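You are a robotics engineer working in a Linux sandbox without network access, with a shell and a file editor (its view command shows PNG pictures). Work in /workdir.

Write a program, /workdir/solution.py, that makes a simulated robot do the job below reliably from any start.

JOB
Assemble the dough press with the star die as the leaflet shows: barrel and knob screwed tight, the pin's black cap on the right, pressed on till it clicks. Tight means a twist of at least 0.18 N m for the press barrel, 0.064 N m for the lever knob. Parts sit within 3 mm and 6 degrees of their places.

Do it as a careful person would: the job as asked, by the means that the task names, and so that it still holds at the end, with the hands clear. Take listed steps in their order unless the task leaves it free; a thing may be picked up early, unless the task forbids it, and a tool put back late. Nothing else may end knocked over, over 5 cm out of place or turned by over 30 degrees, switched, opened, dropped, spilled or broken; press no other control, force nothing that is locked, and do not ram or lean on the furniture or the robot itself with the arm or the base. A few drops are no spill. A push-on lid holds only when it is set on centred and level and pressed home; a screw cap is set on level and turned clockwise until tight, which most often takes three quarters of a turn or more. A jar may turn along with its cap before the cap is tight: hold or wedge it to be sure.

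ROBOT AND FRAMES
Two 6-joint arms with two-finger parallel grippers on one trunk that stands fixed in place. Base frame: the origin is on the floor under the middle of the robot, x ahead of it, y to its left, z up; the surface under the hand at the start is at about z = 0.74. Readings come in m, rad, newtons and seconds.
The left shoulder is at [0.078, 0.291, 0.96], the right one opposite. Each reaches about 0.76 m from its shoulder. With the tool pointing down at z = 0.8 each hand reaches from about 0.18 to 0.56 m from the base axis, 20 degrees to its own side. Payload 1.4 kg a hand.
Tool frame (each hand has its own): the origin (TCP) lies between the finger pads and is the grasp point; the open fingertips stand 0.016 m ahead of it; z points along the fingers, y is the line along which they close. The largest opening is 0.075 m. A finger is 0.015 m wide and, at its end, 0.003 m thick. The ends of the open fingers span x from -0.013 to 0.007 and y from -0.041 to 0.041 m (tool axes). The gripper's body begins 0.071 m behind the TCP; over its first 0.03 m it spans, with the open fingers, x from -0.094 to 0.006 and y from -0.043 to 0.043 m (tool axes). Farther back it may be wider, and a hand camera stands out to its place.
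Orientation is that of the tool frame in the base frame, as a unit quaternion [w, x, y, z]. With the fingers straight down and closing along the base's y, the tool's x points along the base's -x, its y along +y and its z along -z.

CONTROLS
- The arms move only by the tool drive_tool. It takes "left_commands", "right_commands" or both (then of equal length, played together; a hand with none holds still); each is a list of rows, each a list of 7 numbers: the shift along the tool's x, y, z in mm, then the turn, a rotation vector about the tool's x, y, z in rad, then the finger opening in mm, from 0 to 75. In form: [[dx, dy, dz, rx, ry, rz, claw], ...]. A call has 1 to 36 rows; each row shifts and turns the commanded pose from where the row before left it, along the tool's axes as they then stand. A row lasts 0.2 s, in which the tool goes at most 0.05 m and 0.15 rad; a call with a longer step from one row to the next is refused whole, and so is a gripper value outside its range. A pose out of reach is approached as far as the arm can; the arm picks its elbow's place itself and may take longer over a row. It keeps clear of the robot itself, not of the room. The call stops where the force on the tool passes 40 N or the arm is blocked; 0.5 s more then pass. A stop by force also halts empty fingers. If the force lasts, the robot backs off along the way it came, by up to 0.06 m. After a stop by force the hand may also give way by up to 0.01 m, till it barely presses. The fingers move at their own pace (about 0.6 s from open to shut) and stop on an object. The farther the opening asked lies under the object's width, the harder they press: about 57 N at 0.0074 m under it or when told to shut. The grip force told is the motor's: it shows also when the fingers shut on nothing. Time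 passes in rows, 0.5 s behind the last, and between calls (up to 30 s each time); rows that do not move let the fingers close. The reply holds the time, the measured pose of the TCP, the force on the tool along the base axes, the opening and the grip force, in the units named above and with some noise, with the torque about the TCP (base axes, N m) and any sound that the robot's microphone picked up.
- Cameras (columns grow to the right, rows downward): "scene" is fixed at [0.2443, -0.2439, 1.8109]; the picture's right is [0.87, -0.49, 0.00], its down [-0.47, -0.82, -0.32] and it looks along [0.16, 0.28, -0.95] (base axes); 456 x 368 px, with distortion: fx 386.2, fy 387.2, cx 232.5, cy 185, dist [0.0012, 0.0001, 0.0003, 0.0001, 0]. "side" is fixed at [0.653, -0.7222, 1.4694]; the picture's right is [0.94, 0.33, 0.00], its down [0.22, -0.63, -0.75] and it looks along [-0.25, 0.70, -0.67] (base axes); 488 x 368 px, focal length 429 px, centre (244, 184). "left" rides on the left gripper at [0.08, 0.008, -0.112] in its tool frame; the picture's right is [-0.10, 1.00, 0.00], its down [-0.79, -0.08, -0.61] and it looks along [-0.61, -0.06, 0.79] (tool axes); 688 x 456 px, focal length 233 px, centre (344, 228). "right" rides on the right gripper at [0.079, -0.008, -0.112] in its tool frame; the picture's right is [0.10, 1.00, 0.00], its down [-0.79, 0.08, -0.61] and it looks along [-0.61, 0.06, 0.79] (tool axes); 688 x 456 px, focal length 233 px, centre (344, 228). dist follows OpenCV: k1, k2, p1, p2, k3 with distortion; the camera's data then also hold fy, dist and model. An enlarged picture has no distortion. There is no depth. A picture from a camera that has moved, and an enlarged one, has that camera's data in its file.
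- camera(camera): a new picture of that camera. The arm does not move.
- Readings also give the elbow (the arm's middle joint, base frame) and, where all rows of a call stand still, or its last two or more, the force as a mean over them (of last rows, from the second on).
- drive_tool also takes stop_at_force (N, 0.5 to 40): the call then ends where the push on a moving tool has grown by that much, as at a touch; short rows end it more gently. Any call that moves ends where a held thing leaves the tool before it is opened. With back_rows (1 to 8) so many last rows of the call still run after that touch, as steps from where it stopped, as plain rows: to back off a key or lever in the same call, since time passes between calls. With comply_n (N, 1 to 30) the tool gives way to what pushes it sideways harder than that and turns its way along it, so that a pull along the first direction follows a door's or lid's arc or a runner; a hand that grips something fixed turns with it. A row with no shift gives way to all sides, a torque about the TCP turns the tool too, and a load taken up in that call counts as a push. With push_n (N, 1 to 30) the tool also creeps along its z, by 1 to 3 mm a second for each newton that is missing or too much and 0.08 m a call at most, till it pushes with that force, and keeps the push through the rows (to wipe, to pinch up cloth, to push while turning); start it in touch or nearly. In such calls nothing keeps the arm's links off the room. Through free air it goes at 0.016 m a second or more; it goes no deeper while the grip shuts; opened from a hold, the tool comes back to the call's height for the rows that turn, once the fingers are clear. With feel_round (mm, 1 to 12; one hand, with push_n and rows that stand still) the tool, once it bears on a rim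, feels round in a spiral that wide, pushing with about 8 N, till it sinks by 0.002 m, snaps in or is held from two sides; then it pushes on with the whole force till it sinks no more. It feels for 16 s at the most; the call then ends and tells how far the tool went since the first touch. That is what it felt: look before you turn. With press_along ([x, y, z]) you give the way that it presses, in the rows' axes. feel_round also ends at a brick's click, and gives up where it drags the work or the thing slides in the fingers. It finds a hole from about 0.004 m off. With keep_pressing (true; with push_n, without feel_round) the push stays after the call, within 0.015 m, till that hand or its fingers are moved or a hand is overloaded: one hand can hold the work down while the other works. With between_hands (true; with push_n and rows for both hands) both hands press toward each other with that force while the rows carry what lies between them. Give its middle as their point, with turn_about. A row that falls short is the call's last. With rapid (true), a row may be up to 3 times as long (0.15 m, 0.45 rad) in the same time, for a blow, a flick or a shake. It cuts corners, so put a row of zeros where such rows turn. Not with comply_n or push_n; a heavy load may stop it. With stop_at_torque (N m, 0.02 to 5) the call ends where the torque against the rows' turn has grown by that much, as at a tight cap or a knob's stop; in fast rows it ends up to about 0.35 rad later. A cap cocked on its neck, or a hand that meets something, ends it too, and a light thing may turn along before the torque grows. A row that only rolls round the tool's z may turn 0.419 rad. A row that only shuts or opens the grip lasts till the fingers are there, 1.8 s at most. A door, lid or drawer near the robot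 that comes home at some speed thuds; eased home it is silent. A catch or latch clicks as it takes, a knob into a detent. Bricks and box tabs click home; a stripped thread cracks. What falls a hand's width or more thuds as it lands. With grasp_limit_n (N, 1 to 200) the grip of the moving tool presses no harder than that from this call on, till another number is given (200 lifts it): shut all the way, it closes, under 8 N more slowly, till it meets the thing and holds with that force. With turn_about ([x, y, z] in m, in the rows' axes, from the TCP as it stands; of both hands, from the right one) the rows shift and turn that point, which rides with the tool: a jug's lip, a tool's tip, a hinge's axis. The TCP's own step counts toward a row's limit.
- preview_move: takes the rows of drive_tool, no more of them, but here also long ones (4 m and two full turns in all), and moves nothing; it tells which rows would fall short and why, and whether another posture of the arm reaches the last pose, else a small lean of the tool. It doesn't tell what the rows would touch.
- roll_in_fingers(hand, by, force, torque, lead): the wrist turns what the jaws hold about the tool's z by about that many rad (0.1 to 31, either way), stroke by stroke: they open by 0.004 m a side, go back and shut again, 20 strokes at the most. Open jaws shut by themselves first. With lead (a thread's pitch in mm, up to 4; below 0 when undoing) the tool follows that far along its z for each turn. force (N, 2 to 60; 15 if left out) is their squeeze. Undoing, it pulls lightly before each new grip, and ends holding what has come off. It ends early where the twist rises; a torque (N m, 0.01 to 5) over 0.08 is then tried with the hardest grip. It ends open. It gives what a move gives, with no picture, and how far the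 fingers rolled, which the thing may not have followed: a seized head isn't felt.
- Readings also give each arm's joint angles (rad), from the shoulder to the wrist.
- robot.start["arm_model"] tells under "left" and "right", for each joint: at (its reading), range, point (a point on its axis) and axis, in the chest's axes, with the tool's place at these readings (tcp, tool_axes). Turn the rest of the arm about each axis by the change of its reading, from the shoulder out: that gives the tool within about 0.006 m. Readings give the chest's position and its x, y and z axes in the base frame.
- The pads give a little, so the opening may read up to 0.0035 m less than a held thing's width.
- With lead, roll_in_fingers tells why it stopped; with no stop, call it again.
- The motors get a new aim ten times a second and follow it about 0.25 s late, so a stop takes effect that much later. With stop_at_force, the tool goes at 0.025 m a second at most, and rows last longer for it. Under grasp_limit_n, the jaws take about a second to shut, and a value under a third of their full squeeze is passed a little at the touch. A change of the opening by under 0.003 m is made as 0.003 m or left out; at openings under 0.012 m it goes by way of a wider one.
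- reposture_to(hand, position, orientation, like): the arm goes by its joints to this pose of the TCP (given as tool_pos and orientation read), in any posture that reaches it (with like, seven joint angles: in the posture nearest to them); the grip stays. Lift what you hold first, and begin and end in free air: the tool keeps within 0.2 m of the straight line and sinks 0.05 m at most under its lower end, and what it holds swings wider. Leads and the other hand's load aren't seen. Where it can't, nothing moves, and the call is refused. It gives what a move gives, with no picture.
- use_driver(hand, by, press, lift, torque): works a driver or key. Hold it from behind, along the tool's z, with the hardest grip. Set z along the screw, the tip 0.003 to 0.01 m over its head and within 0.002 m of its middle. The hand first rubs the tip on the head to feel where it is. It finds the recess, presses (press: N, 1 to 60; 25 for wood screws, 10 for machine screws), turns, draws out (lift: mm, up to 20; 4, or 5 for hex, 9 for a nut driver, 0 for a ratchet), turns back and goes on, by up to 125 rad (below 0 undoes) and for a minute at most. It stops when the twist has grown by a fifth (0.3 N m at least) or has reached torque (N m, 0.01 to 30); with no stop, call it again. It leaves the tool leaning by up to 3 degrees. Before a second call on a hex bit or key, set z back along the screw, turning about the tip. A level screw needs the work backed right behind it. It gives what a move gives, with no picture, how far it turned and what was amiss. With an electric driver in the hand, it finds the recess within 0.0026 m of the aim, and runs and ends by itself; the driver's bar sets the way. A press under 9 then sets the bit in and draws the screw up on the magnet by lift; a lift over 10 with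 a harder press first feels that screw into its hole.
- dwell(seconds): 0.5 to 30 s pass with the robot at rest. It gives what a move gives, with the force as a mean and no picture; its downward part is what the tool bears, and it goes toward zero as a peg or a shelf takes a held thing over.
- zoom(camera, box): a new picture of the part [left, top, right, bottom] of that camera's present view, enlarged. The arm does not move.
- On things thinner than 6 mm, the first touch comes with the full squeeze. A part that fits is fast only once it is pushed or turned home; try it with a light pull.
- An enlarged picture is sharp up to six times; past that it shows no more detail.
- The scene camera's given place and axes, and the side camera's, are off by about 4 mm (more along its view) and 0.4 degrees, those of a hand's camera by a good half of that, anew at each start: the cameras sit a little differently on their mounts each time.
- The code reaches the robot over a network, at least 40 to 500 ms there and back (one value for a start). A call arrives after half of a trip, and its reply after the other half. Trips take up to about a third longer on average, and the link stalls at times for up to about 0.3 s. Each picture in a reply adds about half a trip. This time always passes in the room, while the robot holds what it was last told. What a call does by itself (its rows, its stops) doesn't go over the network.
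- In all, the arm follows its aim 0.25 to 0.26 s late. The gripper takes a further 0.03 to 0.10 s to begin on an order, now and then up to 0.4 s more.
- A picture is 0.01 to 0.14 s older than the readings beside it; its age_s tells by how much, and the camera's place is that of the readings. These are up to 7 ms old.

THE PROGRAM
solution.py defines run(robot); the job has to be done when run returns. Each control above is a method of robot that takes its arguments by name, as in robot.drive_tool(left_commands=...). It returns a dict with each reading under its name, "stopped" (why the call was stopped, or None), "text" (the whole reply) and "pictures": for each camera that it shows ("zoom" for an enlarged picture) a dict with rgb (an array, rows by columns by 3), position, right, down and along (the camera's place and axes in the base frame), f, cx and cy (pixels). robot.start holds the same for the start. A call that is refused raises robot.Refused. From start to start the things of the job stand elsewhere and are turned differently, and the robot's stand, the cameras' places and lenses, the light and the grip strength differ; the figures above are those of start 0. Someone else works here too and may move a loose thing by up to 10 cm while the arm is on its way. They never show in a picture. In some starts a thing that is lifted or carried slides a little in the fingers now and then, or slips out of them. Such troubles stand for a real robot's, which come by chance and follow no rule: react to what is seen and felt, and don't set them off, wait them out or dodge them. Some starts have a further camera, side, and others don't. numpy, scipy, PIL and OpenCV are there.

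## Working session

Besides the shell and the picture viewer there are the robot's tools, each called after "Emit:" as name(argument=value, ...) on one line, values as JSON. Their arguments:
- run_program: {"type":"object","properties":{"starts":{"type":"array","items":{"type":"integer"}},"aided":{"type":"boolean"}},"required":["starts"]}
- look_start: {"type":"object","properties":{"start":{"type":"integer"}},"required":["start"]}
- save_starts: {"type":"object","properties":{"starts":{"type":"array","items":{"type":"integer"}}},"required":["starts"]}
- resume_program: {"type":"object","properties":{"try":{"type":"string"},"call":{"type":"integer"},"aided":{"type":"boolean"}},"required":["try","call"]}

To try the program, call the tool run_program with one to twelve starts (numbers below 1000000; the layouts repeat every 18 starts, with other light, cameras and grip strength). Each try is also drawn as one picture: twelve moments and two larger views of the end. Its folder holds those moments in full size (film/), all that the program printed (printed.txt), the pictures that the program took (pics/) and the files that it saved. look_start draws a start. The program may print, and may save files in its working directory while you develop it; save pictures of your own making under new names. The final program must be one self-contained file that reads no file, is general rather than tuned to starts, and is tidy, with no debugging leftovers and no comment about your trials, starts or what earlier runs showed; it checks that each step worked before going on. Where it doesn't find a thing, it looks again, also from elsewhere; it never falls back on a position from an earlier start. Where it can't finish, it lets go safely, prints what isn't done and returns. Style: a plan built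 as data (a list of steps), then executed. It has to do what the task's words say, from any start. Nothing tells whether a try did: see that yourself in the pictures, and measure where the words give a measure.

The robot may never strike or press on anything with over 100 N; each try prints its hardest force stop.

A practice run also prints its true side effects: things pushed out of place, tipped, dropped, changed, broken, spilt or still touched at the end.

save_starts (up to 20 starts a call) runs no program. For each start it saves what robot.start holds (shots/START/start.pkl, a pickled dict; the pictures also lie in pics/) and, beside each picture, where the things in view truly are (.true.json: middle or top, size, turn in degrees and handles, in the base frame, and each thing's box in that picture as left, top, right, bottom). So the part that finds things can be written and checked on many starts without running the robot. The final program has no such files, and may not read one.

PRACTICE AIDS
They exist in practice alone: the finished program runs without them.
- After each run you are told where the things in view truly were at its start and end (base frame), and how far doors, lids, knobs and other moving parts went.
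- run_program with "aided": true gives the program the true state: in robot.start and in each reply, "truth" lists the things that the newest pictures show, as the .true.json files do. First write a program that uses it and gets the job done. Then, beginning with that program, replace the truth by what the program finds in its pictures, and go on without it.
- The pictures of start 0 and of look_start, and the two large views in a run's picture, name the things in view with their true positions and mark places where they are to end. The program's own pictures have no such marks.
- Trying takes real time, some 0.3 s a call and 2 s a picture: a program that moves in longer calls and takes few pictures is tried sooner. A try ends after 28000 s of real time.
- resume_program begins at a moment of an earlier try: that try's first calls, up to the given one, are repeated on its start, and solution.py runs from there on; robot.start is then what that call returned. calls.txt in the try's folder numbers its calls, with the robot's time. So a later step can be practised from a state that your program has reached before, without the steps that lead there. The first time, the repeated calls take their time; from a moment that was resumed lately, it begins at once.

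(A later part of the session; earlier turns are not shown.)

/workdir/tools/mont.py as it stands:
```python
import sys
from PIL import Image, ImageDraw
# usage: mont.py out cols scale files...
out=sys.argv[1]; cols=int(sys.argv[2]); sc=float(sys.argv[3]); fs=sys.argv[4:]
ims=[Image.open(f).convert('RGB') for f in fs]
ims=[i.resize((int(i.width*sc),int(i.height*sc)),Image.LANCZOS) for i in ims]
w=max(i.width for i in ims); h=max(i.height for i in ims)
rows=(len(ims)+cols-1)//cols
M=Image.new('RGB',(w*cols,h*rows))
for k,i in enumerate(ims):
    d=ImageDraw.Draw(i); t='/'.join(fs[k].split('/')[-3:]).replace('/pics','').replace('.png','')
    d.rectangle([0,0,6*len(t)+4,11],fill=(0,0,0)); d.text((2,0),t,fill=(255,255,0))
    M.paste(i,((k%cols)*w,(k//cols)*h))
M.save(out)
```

View /workdir/view/a.png

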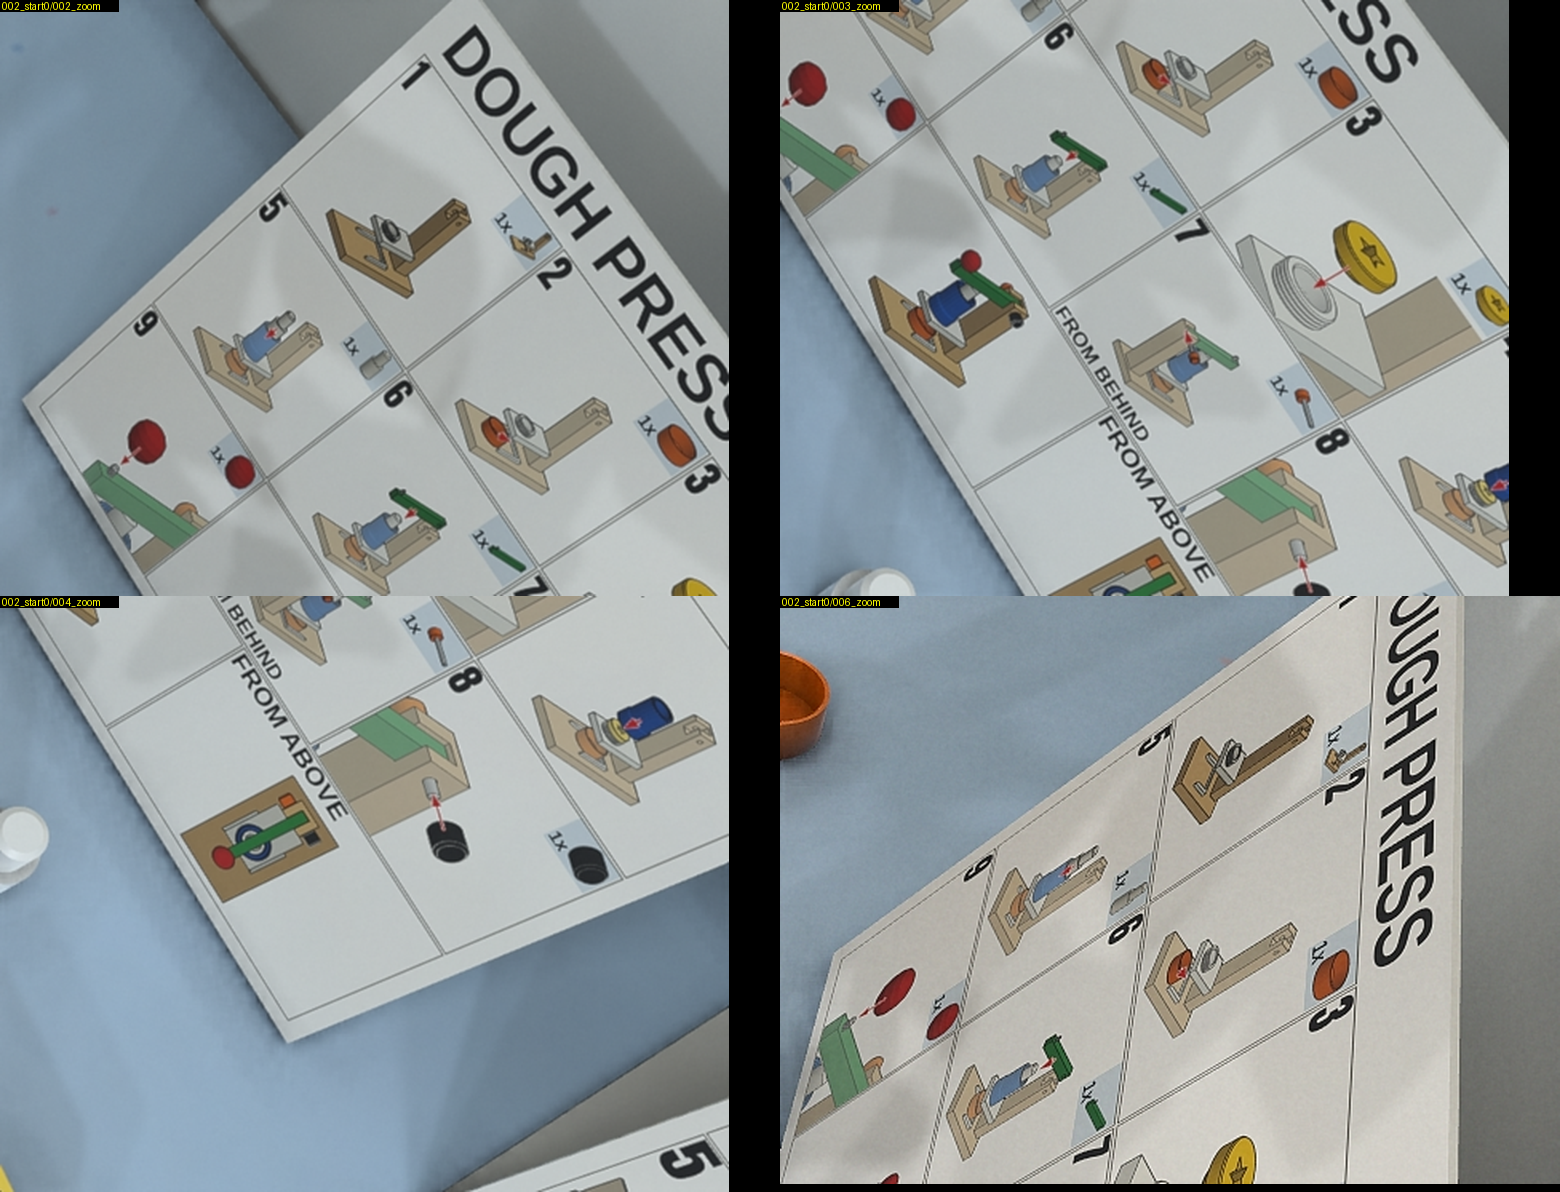

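View /workdir/view/b.png

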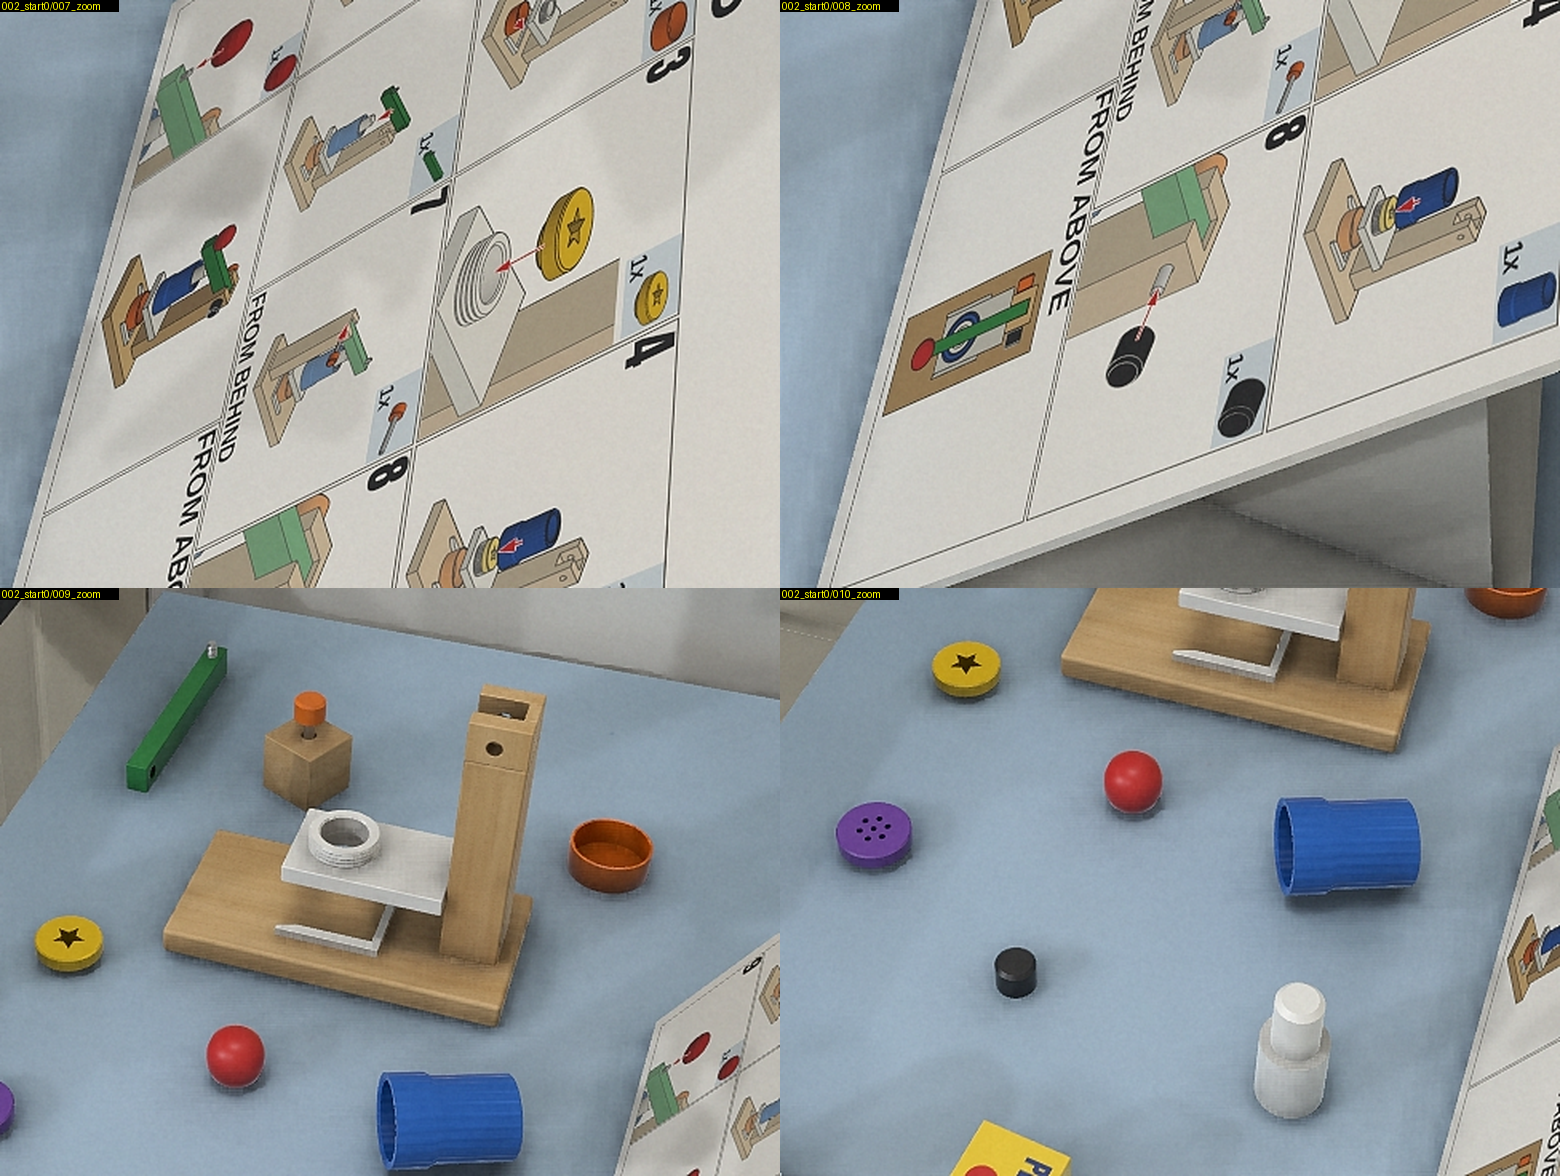

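```bash
cd /workdir && python3 tools/mont.py view/a.png 3 1.15 shots/{0,1,2,3,4,5,6,7,8}/pics/000_scene.png; python3 tools/mont.py view/b.png 3 1.15 shots/{9,10,11,12,13,14,15,16,17}/pics/000_scene.png
cat > tools/lay.py <<'EOF'
import json,glob,pickle,sys,os
for s in map(int,sys.argv[1:]):
    T={}
    for f in glob.glob(f'shots/{s}/pics/*.true.json'):
        for t in json.load(open(f))['things']: T[t['name']]=t
    st=pickle.load(open(f'shots/{s}/start.pkl','rb'))
    print('==',s,list(st['pictures']),st['left_tool_pos'],st['right_tool_pos'],st['chest position'], st['pictures']['scene']['position'])
    for n,t in sorted(T.items()):
        if 'size' in t and ('press' in n or 'pin' in n or 'die' in n or 'knob' in n or 'dish' in n): print('  ',n,t['centre'],t['size'],t['yaw'],t['tilt'],t['foot_top_z'])
    print('   other:',[n for n in T if not ('press' in n or 'pin' in n or 'die' in n or 'knob' in n or 'dish' in n)])
EOF
python3 tools/lay.py $(seq 0 17)
```

```text
== 0 ['scene', 'right', 'left', 'side'] [0.2913, 0.1618, 0.9968] [0.2773, -0.4434, 0.9935] [0.0001, -0.0, 0.96] [ 0.2443 -0.2439  1.8109]
   catch dish [0.634, 0.193, 0.751] [0.054, 0.054, 0.022] 121.0 0 [0.74, 0.762]
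   lever knob [0.456, -0.069, 0.757] [0.034, 0.034, 0.034] 126.0 0 [0.74, 0.774]
   pin block [0.418, 0.215, 0.762] [0.044, 0.044, 0.045] -117.0 0 [0.74, 0.785]
   pin cap [0.438, -0.214, 0.749] [0.022, 0.022, 0.018] -80.0 0 [0.74, 0.758]
   pivot pin [0.418, 0.215, 0.78] [0.022, 0.022, 0.07] 63.0 180 [0.745, 0.815]
   press barrel [0.585, -0.085, 0.766] [0.054, 0.054, 0.07] 24.0 93 [0.738, 0.795]
   press lever [0.308, 0.255, 0.756] [0.016, 0.168, 0.033] 178.0 0 [0.74, 0.773]
   press piston [0.591, -0.231, 0.777] [0.035, 0.035, 0.075] -70.0 0 [0.74, 0.815]
   press stand [0.488, 0.072, 0.837] [0.11, 0.215, 0.194] -90.0 0 [0.74, 0.934]
   star die [0.325, -0.003, 0.747] [0.043, 0.043, 0.015] 147.0 0 [0.74, 0.755]
   other: ['salt dough tub', 'brown carton left bottom flap', 'brown carton front bottom flap', 'brown carton left wall', 'play colour box', 'brown carton']
== 1 ['scene', 'right', 'left', 'side'] [0.2977, 0.1493, 0.9977] [0.2619, -0.4609, 0.9946] [0.0, 0.0, 0.96] [ 0.2661 -0.2237  1.7916]
   catch dish [0.369, 0.203, 0.751] [0.054, 0.054, 0.022] -66.0 0 [0.74, 0.762]
   lever knob [0.437, -0.109, 0.757] [0.034, 0.034, 0.034] -138.0 0 [0.74, 0.774]
   noodle die [0.328, -0.2, 0.747] [0.043, 0.043, 0.015] 90.0 0 [0.74, 0.755]
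   pin block [0.526, 0.178, 0.762] [0.044, 0.044, 0.045] -72.0 0 [0.74, 0.785]
   pin cap [0.547, -0.211, 0.749] [0.022, 0.022, 0.018] 101.0 0 [0.74, 0.758]
   pivot pin [0.526, 0.178, 0.78] [0.022, 0.022, 0.07] 108.0 180 [0.745, 0.815]
   press barrel [0.596, -0.103, 0.766] [0.054, 0.054, 0.07] -134.0 93 [0.738, 0.795]
   press lever [0.538, 0.266, 0.756] [0.016, 0.168, 0.033] 66.0 0 [0.74, 0.773]
   press piston [0.279, -0.129, 0.777] [0.035, 0.035, 0.075] -38.0 0 [0.74, 0.815]
   press stand [0.475, 0.033, 0.837] [0.11, 0.215, 0.194] 99.0 0 [0.74, 0.934]
   star die [0.374, -0.11, 0.747] [0.043, 0.043, 0.015] -88.0 0 [0.74, 0.755]
   other: ['salt dough tub', 'brown carton left bottom flap', 'brown carton front bottom flap', 'play colour box', 'brown carton left wall']
== 2 ['scene', 'right', 'left', 'side'] [0.2528, 0.1005, 1.0197] [0.3013, -0.1405, 0.9966] [0.0001, -0.0002, 0.9601] [0.6046 0.1657 1.8328]
   catch dish [0.351, 0.069, 0.751] [0.054, 0.054, 0.022] 118.0 0 [0.74, 0.762]
   lever knob [0.427, -0.135, 0.757] [0.034, 0.034, 0.034] 18.0 0 [0.74, 0.774]
   noodle die [0.378, -0.2, 0.747] [0.043, 0.043, 0.015] 90.0 0 [0.74, 0.755]
   pin block [0.601, 0.148, 0.762] [0.044, 0.044, 0.045] -62.0 0 [0.74, 0.785]
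   pin cap [0.512, -0.161, 0.749] [0.022, 0.022, 0.018] 43.0 0 [0.74, 0.758]
   pivot pin [0.601, 0.148, 0.78] [0.022, 0.022, 0.07] 118.0 180 [0.745, 0.815]
   press barrel [0.647, -0.137, 0.766] [0.054, 0.054, 0.07] -109.0 93 [0.738, 0.795]
   press lever [0.465, 0.244, 0.756] [0.016, 0.168, 0.033] 18.0 0 [0.74, 0.773]
   press piston [0.545, -0.242, 0.777] [0.035, 0.035, 0.075] 45.0 0 [0.74, 0.815]
   press stand [0.55, -0.004, 0.837] [0.11, 0.215, 0.194] -80.0 0 [0.74, 0.934]
   star die [0.347, -0.071, 0.747] [0.043, 0.043, 0.015] -156.0 0 [0.74, 0.755]
   other: ['salt dough tub', 'door lever', 'play colour box']
== 3 ['scene', 'right', 'left', 'side'] [0.326, 0.2229, 0.9974] [0.281, -0.4374, 0.9947] [0.0001, 0.0002, 0.96] [ 0.2432 -0.2769  1.7914]
   catch dish [0.299, 0.258, 0.751] [0.054, 0.054, 0.022] -52.0 0 [0.74, 0.762]
   lever knob [0.369, -0.064, 0.757] [0.034, 0.034, 0.034] -17.0 0 [0.74, 0.774]
   pin block [0.374, 0.16, 0.762] [0.044, 0.044, 0.045] -64.0 0 [0.74, 0.785]
   pin cap [0.389, -0.137, 0.749] [0.022, 0.022, 0.018] 30.0 0 [0.74, 0.758]
   pivot pin [0.374, 0.16, 0.78] [0.022, 0.022, 0.07] 116.0 180 [0.745, 0.815]
   press barrel [0.509, -0.117, 0.766] [0.054, 0.054, 0.07] 118.0 93 [0.738, 0.795]
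   press lever [0.495, 0.332, 0.756] [0.016, 0.168, 0.033] 63.0 0 [0.74, 0.773]
   press piston [0.567, -0.22, 0.777] [0.035, 0.035, 0.075] -67.0 0 [0.74, 0.815]
   press stand [0.518, 0.049, 0.837] [0.11, 0.215, 0.194] 86.0 0 [0.74, 0.934]
   star die [0.318, 0.065, 0.747] [0.043, 0.043, 0.015] 30.0 0 [0.74, 0.755]
   other: ['salt dough tub', 'brown carton left bottom flap', 'brown carton front bottom flap', 'brown carton left wall', 'play colour box', 'brown carton']
== 4 ['scene', 'right', 'left', 'side'] [0.2795, 0.1807, 0.9966] [0.2624, -0.0764, 0.9977] [-0.0001, 0.0, 0.96] [0.1009 0.0977 2.149 ]
   other: []
== 5 ['scene', 'right', 'left', 'side'] [0.3062, 0.1304, 0.9968] [0.2731, -0.4481, 0.9923] [0.0, -0.0, 0.9603] [ 0.1506 -0.239   1.8234]
   catch dish [0.288, 0.168, 0.751] [0.054, 0.054, 0.022] 102.0 0 [0.74, 0.762]
   lever knob [0.466, -0.088, 0.757] [0.034, 0.034, 0.034] 25.0 0 [0.74, 0.774]
   pin block [0.515, 0.203, 0.762] [0.044, 0.044, 0.045] -63.0 0 [0.74, 0.785]
   pin cap [0.397, -0.178, 0.749] [0.022, 0.022, 0.018] -41.0 0 [0.74, 0.758]
   pivot pin [0.515, 0.203, 0.78] [0.022, 0.022, 0.07] 117.0 180 [0.745, 0.815]
   press barrel [0.588, -0.067, 0.766] [0.054, 0.054, 0.07] 137.0 93 [0.738, 0.795]
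   press lever [0.346, 0.335, 0.756] [0.016, 0.168, 0.033] 97.0 0 [0.74, 0.773]
   press piston [0.406, 0.219, 0.777] [0.035, 0.035, 0.075] 180.0 0 [0.74, 0.815]
   press stand [0.507, 0.091, 0.837] [0.11, 0.215, 0.194] -93.0 0 [0.74, 0.934]
   star die [0.462, -0.161, 0.747] [0.043, 0.043, 0.015] 91.0 0 [0.74, 0.755]
   other: ['salt dough tub', 'brown carton left bottom flap', 'brown carton front bottom flap', 'brown carton left wall', 'brown carton', 'play colour box']
== 6 ['scene', 'right', 'left', 'side'] [0.2841, 0.1773, 0.9969] [0.2721, -0.4531, 0.9959] [0.0, -0.0, 0.9602] [ 0.2365 -0.2699  1.7914]
   catch dish [0.379, 0.309, 0.751] [0.054, 0.054, 0.022] -139.0 0 [0.74, 0.762]
   lever knob [0.454, -0.175, 0.757] [0.034, 0.034, 0.034] 73.0 0 [0.74, 0.774]
   pin block [0.443, 0.152, 0.762] [0.044, 0.044, 0.045] -73.0 0 [0.74, 0.785]
   pin cap [0.444, -0.229, 0.749] [0.022, 0.022, 0.018] 132.0 0 [0.74, 0.758]
   pivot pin [0.443, 0.152, 0.78] [0.022, 0.022, 0.07] 107.0 180 [0.745, 0.815]
   press barrel [0.587, -0.157, 0.766] [0.054, 0.054, 0.07] -179.0 93 [0.738, 0.795]
   press lever [0.533, 0.272, 0.756] [0.016, 0.168, 0.033] -60.0 0 [0.74, 0.773]
   press piston [0.455, -0.086, 0.777] [0.035, 0.035, 0.075] -39.0 0 [0.74, 0.815]
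   press stand [0.607, 0.071, 0.837] [0.11, 0.215, 0.194] -8.0 0 [0.74, 0.934]
   star die [0.426, 0.034, 0.747] [0.043, 0.043, 0.015] -83.0 0 [0.74, 0.755]
   other: ['salt dough tub', 'brown carton left bottom flap', 'door lever', 'brown carton front bottom flap', 'brown carton left wall', 'play colour box']
== 7 ['scene', 'right', 'left', 'side'] [0.3102, 0.2457, 0.9956] [0.2854, -0.424, 0.9931] [0.0001, -0.0001, 0.96] [ 0.2066 -0.116   1.824 ]
   catch dish [0.326, 0.316, 0.751] [0.054, 0.054, 0.022] -92.0 0 [0.74, 0.762]
   lever knob [0.382, -0.013, 0.757] [0.034, 0.034, 0.034] 116.0 0 [0.74, 0.774]
   pin block [0.544, 0.265, 0.762] [0.044, 0.044, 0.045] -129.0 0 [0.74, 0.785]
   pin cap [0.443, -0.027, 0.749] [0.022, 0.022, 0.018] -164.0 0 [0.74, 0.758]
   pivot pin [0.544, 0.265, 0.78] [0.022, 0.022, 0.07] 51.0 180 [0.745, 0.815]
   press barrel [0.528, -0.046, 0.775] [0.054, 0.054, 0.07] 87.0 0 [0.74, 0.81]
   press lever [0.445, 0.376, 0.756] [0.016, 0.168, 0.033] 55.0 0 [0.74, 0.773]
   press piston [0.44, -0.127, 0.777] [0.035, 0.035, 0.075] 175.0 0 [0.74, 0.815]
   press stand [0.496, 0.088, 0.837] [0.11, 0.215, 0.194] -88.0 0 [0.74, 0.934]
   star die [0.31, -0.022, 0.747] [0.043, 0.043, 0.015] 122.0 0 [0.74, 0.755]
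   other: ['salt dough tub', 'brown carton left bottom flap', 'brown carton front bottom flap', 'brown carton left wall', 'play colour box', 'brown carton left top flap']
== 8 ['scene', 'right', 'left', 'side'] [0.2818, 0.1772, 0.9954] [0.3083, -0.1281, 0.9968] [-0.0, 0.0, 0.96] [0.0811 0.02   1.8425]
   catch dish [0.565, 0.154, 0.751] [0.054, 0.054, 0.022] -156.0 0 [0.74, 0.762]
   dough press leaflet [0.716, -0.175, 0.873] [0.42, 0.193, 0.265] -90.0 0 [0.74, 1.005]
   lever knob [0.337, -0.084, 0.757] [0.034, 0.034, 0.034] -167.0 0 [0.74, 0.774]
   noodle die [0.278, -0.2, 0.747] [0.043, 0.043, 0.015] 90.0 0 [0.74, 0.755]
   pin block [0.367, 0.137, 0.762] [0.044, 0.044, 0.045] -94.0 0 [0.74, 0.785]
   pin cap [0.363, -0.151, 0.749] [0.022, 0.022, 0.018] -131.0 0 [0.74, 0.758]
   pivot pin [0.367, 0.137, 0.78] [0.022, 0.022, 0.07] 86.0 180 [0.745, 0.815]
   press barrel [0.507, -0.102, 0.766] [0.054, 0.054, 0.07] 127.0 93 [0.738, 0.795]
   press lever [0.329, 0.262, 0.756] [0.016, 0.168, 0.033] 123.0 0 [0.74, 0.773]
   press piston [0.439, -0.247, 0.777] [0.035, 0.035, 0.075] 77.0 0 [0.74, 0.815]
   press stand [0.415, 0.034, 0.837] [0.11, 0.215, 0.194] -86.0 0 [0.74, 0.934]
   star die [0.231, -0.042, 0.747] [0.043, 0.043, 0.015] -17.0 0 [0.74, 0.755]
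   other: ['salt dough tub', 'door lever', 'play colour box']
== 9 ['scene', 'right', 'left', 'side'] [0.2534, 0.0963, 0.997] [0.2923, -0.1597, 0.9973] [-0.0002, -0.0001, 0.9601] [0.5215 0.3772 1.781 ]
   catch dish [0.347, 0.351, 0.751] [0.054, 0.054, 0.022] 46.0 0 [0.74, 0.762]
   lever knob [0.475, -0.099, 0.757] [0.034, 0.034, 0.034] 34.0 0 [0.74, 0.774]
   noodle die [0.328, -0.15, 0.747] [0.043, 0.043, 0.015] 90.0 0 [0.74, 0.755]
   pin block [0.321, 0.077, 0.762] [0.044, 0.044, 0.045] -105.0 0 [0.74, 0.785]
   pin cap [0.421, -0.255, 0.749] [0.022, 0.022, 0.018] 124.0 0 [0.74, 0.758]
   pivot pin [0.321, 0.077, 0.78] [0.022, 0.022, 0.07] 75.0 180 [0.745, 0.815]
   press barrel [0.559, -0.122, 0.766] [0.054, 0.054, 0.07] 112.0 93 [0.738, 0.795]
   press lever [0.451, 0.186, 0.756] [0.016, 0.168, 0.033] -78.0 0 [0.74, 0.773]
   press piston [0.284, 0.005, 0.777] [0.035, 0.035, 0.075] 74.0 0 [0.74, 0.815]
   press stand [0.517, 0.052, 0.837] [0.11, 0.215, 0.194] -82.0 0 [0.74, 0.934]
   star die [0.396, -0.153, 0.747] [0.043, 0.043, 0.015] 57.0 0 [0.74, 0.755]
   other: ['salt dough tub', 'play colour box']
== 10 ['scene', 'right', 'left', 'side'] [0.3083, 0.1244, 0.9969] [0.264, -0.4634, 0.9954] [0.0, 0.0001, 0.9599] [ 0.0304 -0.3508  2.092 ]
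   catch dish [0.372, 0.138, 0.751] [0.054, 0.054, 0.022] -45.0 0 [0.74, 0.762]
   lever knob [0.346, -0.033, 0.757] [0.034, 0.034, 0.034] 173.0 0 [0.74, 0.774]
   pin block [0.499, 0.138, 0.762] [0.044, 0.044, 0.045] -110.0 0 [0.74, 0.785]
   pin cap [0.44, -0.268, 0.749] [0.022, 0.022, 0.018] 177.0 0 [0.74, 0.758]
   pivot pin [0.499, 0.138, 0.78] [0.022, 0.022, 0.07] 70.0 180 [0.745, 0.815]
   press barrel [0.605, -0.143, 0.766] [0.054, 0.054, 0.07] 90.0 93 [0.738, 0.795]
   press lever [0.44, 0.239, 0.756] [0.016, 0.168, 0.033] 88.0 0 [0.74, 0.773]
   press piston [0.534, -0.192, 0.777] [0.035, 0.035, 0.075] 168.0 0 [0.74, 0.815]
   press stand [0.548, 0.019, 0.837] [0.11, 0.215, 0.194] -94.0 0 [0.74, 0.934]
   star die [0.449, -0.094, 0.747] [0.043, 0.043, 0.015] 28.0 0 [0.74, 0.755]
   other: ['salt dough tub', 'brown carton left bottom flap', 'brown carton front bottom flap', 'brown carton left wall', 'play colour box', 'brown carton']
== 11 ['scene', 'right', 'left', 'side'] [0.3054, 0.1317, 0.9962] [0.2659, -0.4569, 0.9943] [0.0001, 0.0002, 0.9598] [ 0.2675 -0.243   1.8003]
   catch dish [0.385, 0.173, 0.751] [0.054, 0.054, 0.022] -62.0 0 [0.74, 0.762]
   lever knob [0.506, -0.11, 0.757] [0.034, 0.034, 0.034] -57.0 0 [0.74, 0.774]
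   pin block [0.484, 0.159, 0.762] [0.044, 0.044, 0.045] -86.0 0 [0.74, 0.785]
   pin cap [0.418, -0.129, 0.749] [0.022, 0.022, 0.018] 172.0 0 [0.74, 0.758]
   pivot pin [0.484, 0.159, 0.78] [0.022, 0.022, 0.07] 94.0 180 [0.745, 0.815]
   press barrel [0.591, -0.108, 0.766] [0.054, 0.054, 0.07] 88.0 93 [0.738, 0.795]
   press lever [0.451, 0.299, 0.756] [0.016, 0.168, 0.033] -49.0 0 [0.74, 0.773]
   press piston [0.564, -0.326, 0.777] [0.035, 0.035, 0.075] 24.0 0 [0.74, 0.815]
   press stand [0.511, 0.023, 0.837] [0.11, 0.215, 0.194] -84.0 0 [0.74, 0.934]
   star die [0.34, -0.063, 0.747] [0.043, 0.043, 0.015] -60.0 0 [0.74, 0.755]
   other: ['salt dough tub', 'brown carton left bottom flap', 'brown carton front bottom flap', 'brown carton left wall', 'play colour box', 'brown carton']
== 12 ['scene', 'right', 'left', 'side'] [0.2916, 0.1654, 0.9975] [0.2767, -0.4392, 0.9962] [-0.0001, 0.0001, 0.9599] [ 0.1642 -0.2075  1.8014]
   catch dish [0.452, 0.224, 0.751] [0.054, 0.054, 0.022] 60.0 0 [0.74, 0.762]
   lever knob [0.435, -0.072, 0.757] [0.034, 0.034, 0.034] -63.0 0 [0.74, 0.774]
   pin cap [0.526, -0.195, 0.749] [0.022, 0.022, 0.018] -148.0 0 [0.74, 0.758]
   pivot pin [0.574, 0.111, 0.78] [0.022, 0.022, 0.07] 109.0 180 [0.745, 0.815]
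   press barrel [0.582, 0.019, 0.766] [0.054, 0.054, 0.07] -91.0 93 [0.738, 0.795]
   press lever [0.52, 0.347, 0.756] [0.016, 0.168, 0.033] 129.0 0 [0.74, 0.773]
   press piston [0.56, -0.06, 0.777] [0.035, 0.035, 0.075] -54.0 0 [0.74, 0.815]
   press stand [0.402, 0.056, 0.837] [0.11, 0.215, 0.194] 81.0 0 [0.74, 0.934]
   star die [0.393, -0.147, 0.747] [0.043, 0.043, 0.015] 114.0 0 [0.74, 0.755]
   other: ['salt dough tub', 'brown carton left bottom flap', 'brown carton front bottom flap', 'brown carton left wall', 'play colour box', 'brown carton', 'brown carton left top flap']
== 13 ['scene', 'right', 'left', 'side'] [0.2995, 0.1394, 1.0187] [0.294, -0.1557, 0.9972] [-0.0, 0.0002, 0.9601] [ 0.3823 -0.1647  1.8616]
   other: []
== 14 ['scene', 'right', 'left', 'side'] [0.3292, 0.216, 0.9975] [0.2893, -0.4249, 0.9952] [0.0, -0.0, 0.9602] [ 0.1574 -0.0128  1.8228]
   other: []
== 15 ['scene', 'right', 'left', 'side'] [0.306, 0.1355, 0.9962] [0.2579, -0.0923, 1.0245] [-0.0002, 0.0, 0.96] [ 0.6508 -0.2434  2.1431]
   catch dish [0.274, 0.172, 0.751] [0.054, 0.054, 0.022] -170.0 0 [0.74, 0.762]
   lever knob [0.421, -0.076, 0.757] [0.034, 0.034, 0.034] -6.0 0 [0.74, 0.774]
   noodle die [0.328, -0.2, 0.747] [0.043, 0.043, 0.015] 90.0 0 [0.74, 0.755]
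   pin block [0.576, 0.145, 0.762] [0.044, 0.044, 0.045] -83.0 0 [0.74, 0.785]
   pin cap [0.456, -0.221, 0.749] [0.022, 0.022, 0.018] 176.0 0 [0.74, 0.758]
   pivot pin [0.576, 0.145, 0.78] [0.022, 0.022, 0.07] 97.0 180 [0.745, 0.815]
   press barrel [0.545, -0.099, 0.766] [0.054, 0.054, 0.07] 151.0 93 [0.738, 0.795]
   press lever [0.387, 0.285, 0.756] [0.016, 0.168, 0.033] 81.0 0 [0.74, 0.773]
   press piston [0.362, -0.107, 0.777] [0.035, 0.035, 0.075] 90.0 0 [0.74, 0.815]
   press stand [0.505, 0.033, 0.837] [0.11, 0.215, 0.194] -96.0 0 [0.74, 0.934]
   star die [0.327, 0.019, 0.747] [0.043, 0.043, 0.015] 74.0 0 [0.74, 0.755]
   other: ['salt dough tub']
== 16 ['scene', 'right', 'left', 'side'] [0.3112, 0.1246, 0.9977] [0.2683, -0.453, 1.0191] [0.0, -0.0002, 0.96] [ 0.2427 -0.1371  1.8037]
   catch dish [0.489, 0.098, 0.751] [0.054, 0.054, 0.022] 107.0 0 [0.74, 0.762]
   lever knob [0.473, -0.149, 0.757] [0.034, 0.034, 0.034] 31.0 0 [0.74, 0.774]
   pin block [0.414, 0.129, 0.762] [0.044, 0.044, 0.045] -79.0 0 [0.74, 0.785]
   pin cap [0.32, -0.188, 0.749] [0.022, 0.022, 0.018] 132.0 0 [0.74, 0.758]
   pivot pin [0.414, 0.129, 0.78] [0.022, 0.022, 0.07] 101.0 180 [0.745, 0.815]
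   press barrel [0.625, -0.156, 0.766] [0.054, 0.054, 0.07] 106.0 93 [0.738, 0.795]
   press lever [0.546, 0.296, 0.756] [0.016, 0.168, 0.033] -89.0 0 [0.74, 0.773]
   press piston [0.355, 0.04, 0.777] [0.035, 0.035, 0.075] 30.0 0 [0.74, 0.815]
   press stand [0.61, 0.077, 0.837] [0.11, 0.215, 0.194] -1.0 0 [0.74, 0.934]
   star die [0.474, -0.061, 0.747] [0.043, 0.043, 0.015] 105.0 0 [0.74, 0.755]
   other: ['salt dough tub', 'brown carton left bottom flap', 'brown carton front bottom flap', 'brown carton left wall', 'play colour box', 'brown carton']
== 17 ['scene', 'right', 'left', 'side'] [0.2823, 0.18, 0.9958] [0.2591, -0.089, 0.9959] [0.0001, 0.0001, 0.96] [0.2645 0.2583 1.8206]
   catch dish [0.481, 0.355, 0.751] [0.054, 0.054, 0.022] -21.0 0 [0.74, 0.762]
   lever knob [0.389, -0.044, 0.757] [0.034, 0.034, 0.034] 174.0 0 [0.74, 0.774]
   noodle die [0.328, -0.1, 0.747] [0.043, 0.043, 0.015] 90.0 0 [0.74, 0.755]
   pin block [0.509, 0.276, 0.762] [0.044, 0.044, 0.045] -102.0 0 [0.74, 0.785]
   pin cap [0.447, -0.033, 0.749] [0.022, 0.022, 0.018] -180.0 0 [0.74, 0.758]
   pivot pin [0.509, 0.276, 0.78] [0.022, 0.022, 0.07] 78.0 180 [0.745, 0.815]
   press barrel [0.522, -0.066, 0.766] [0.054, 0.054, 0.07] 14.0 93 [0.738, 0.795]
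   press lever [0.619, 0.291, 0.756] [0.016, 0.168, 0.033] 15.0 0 [0.74, 0.773]
   press piston [0.488, -0.187, 0.777] [0.035, 0.035, 0.075] -177.0 0 [0.74, 0.815]
   press stand [0.463, 0.119, 0.837] [0.11, 0.215, 0.194] -83.0 0 [0.74, 0.934]
   star die [0.319, 0.006, 0.747] [0.043, 0.043, 0.015] -142.0 0 [0.74, 0.755]
   other: ['salt dough tub', 'play colour box', 'door lever']
```

View /workdir/view/a.png

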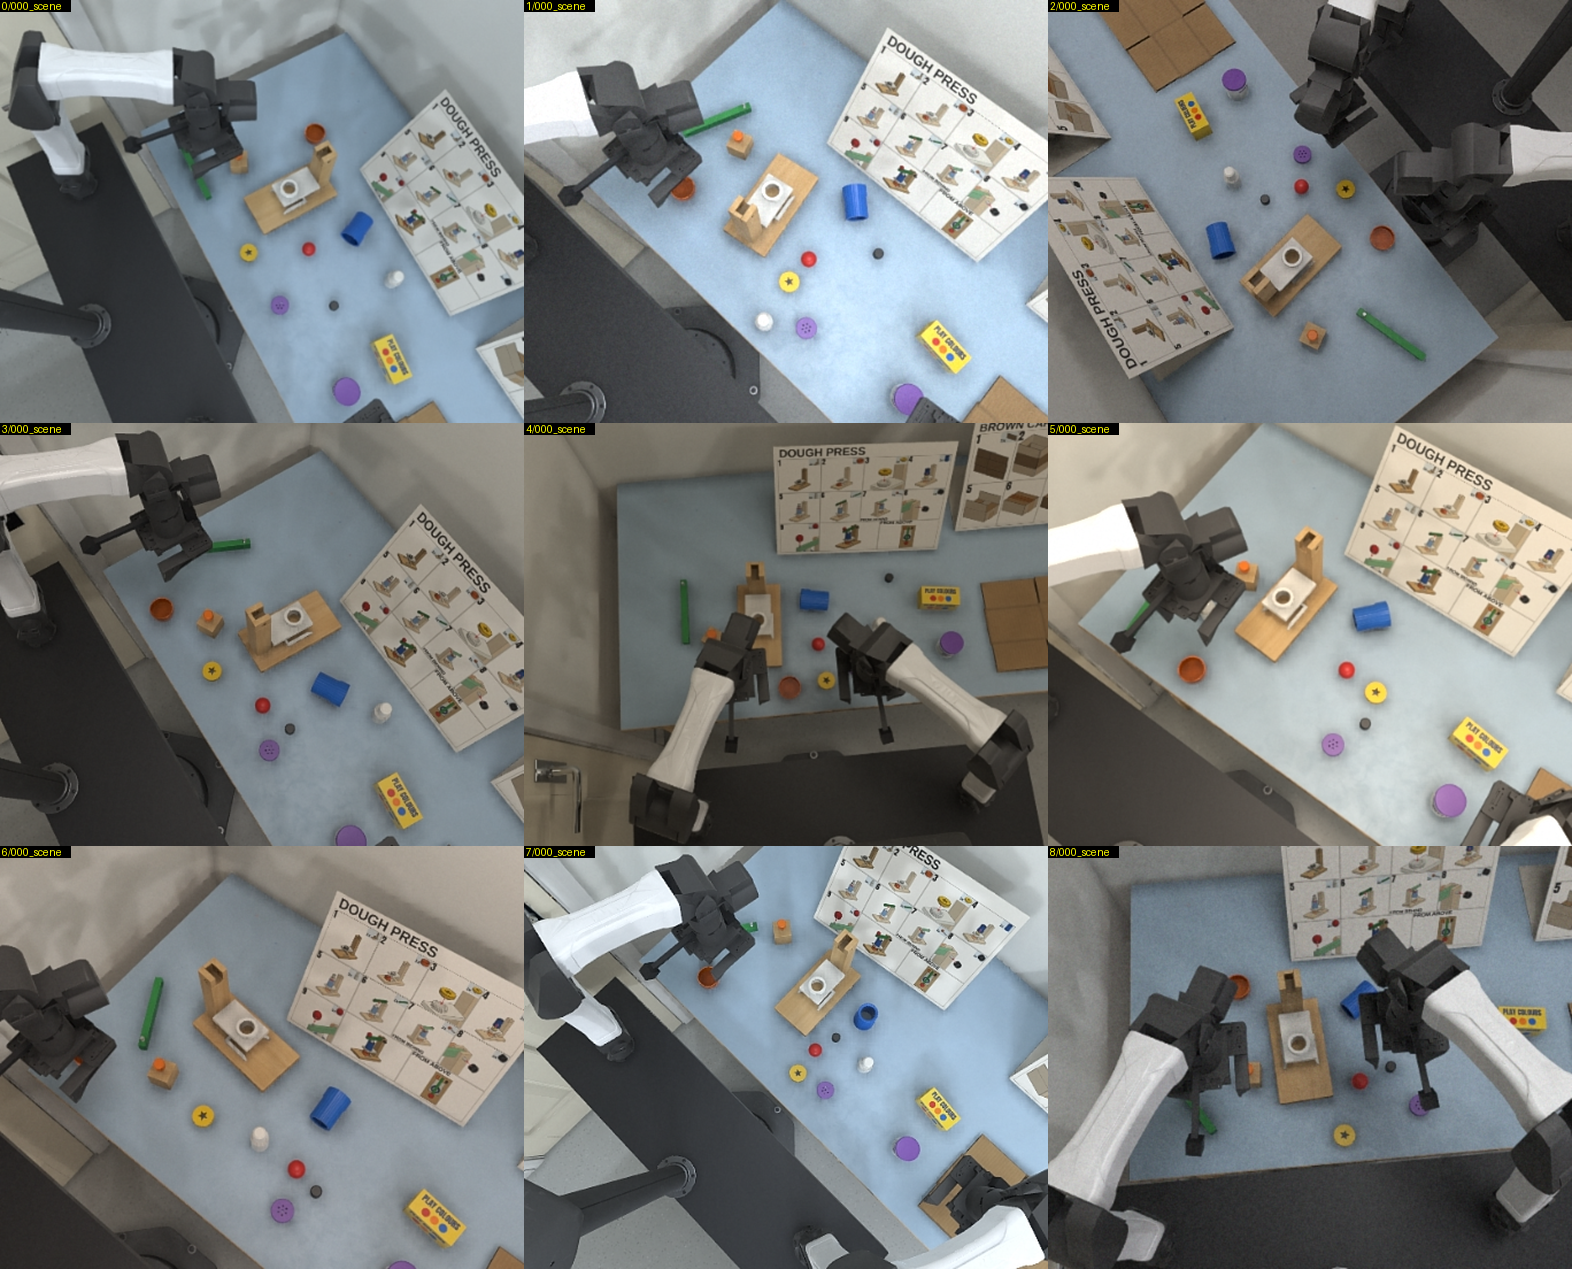

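View /workdir/view/b.png

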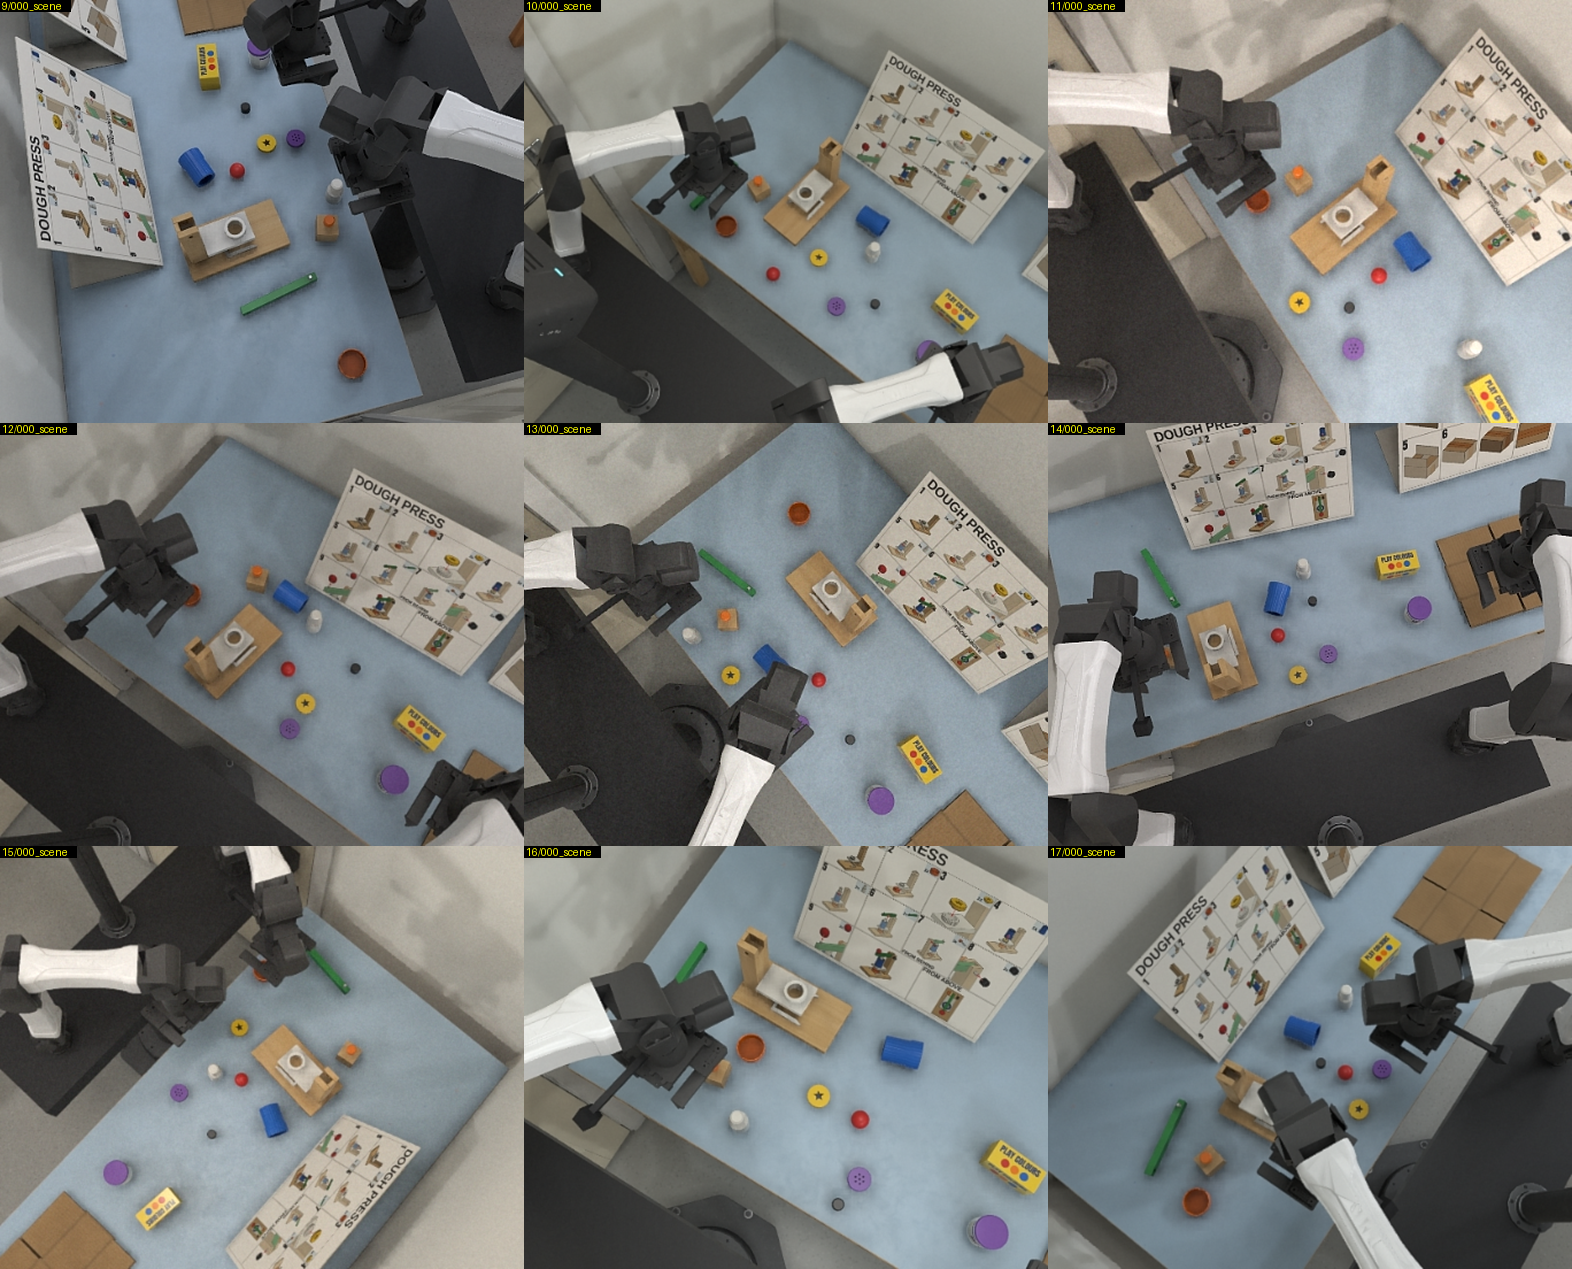

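```bash
cd /workdir && cat > solution.py <<'EOF'
import numpy as np, os, time, pickle
def proj(p,X):
    d=np.array(X)-p['position']
    z=d@p['along']
    return np.array([p['cx']+p['f']*(d@p['right'])/z,p['cy']+p['f']*(d@p['down'])/z]),z
def run(robot):
    print(os.getcwd(), os.cpu_count())
    st=robot.start
    print({k:{a:b for a,b in v.items() if a!='rgb'} for k,v in st['pictures'].items()})
    T={t['name']:t for t in st['truth']}
    s=T['press stand']; a=np.radians(s['yaw']); R=np.array([[np.cos(a),-np.sin(a),0],[np.sin(a),np.cos(a),0],[0,0,1]])
    c=np.array(s['centre']); c[2]=0.74
    pts=[(c+R@[0,0,0.08],0.30),(c+R@[0,0.0,0.05],0.0),(c+R@[0,0.08,0.16],0.0)]+[(T[n]['centre'],0) for n in ['press barrel','press piston','star die','press lever','pin block','catch dish','pin cap'] if n in T]
    t0=time.time()
    for cam in ['side']:
        p=st['pictures'][cam]
        for X,w in pts:
            uv,z=proj(p,X)
            h=max(w*p['f']/z,62)/2
            H,W=p['rgb'].shape[:2]
            box=[int(uv[0]-h*W/H),int(uv[1]-h),int(uv[0]+h*W/H),int(uv[1]+h)]
            try:
                r=robot.zoom(camera=cam,box=box)
                print(box,r['text'],{a:b for a,b in r['pictures']['zoom'].items() if a!='rgb'},time.time()-t0)
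            except robot.Refused as e: print(box,e)
EOF
```

```text
(no output)
```

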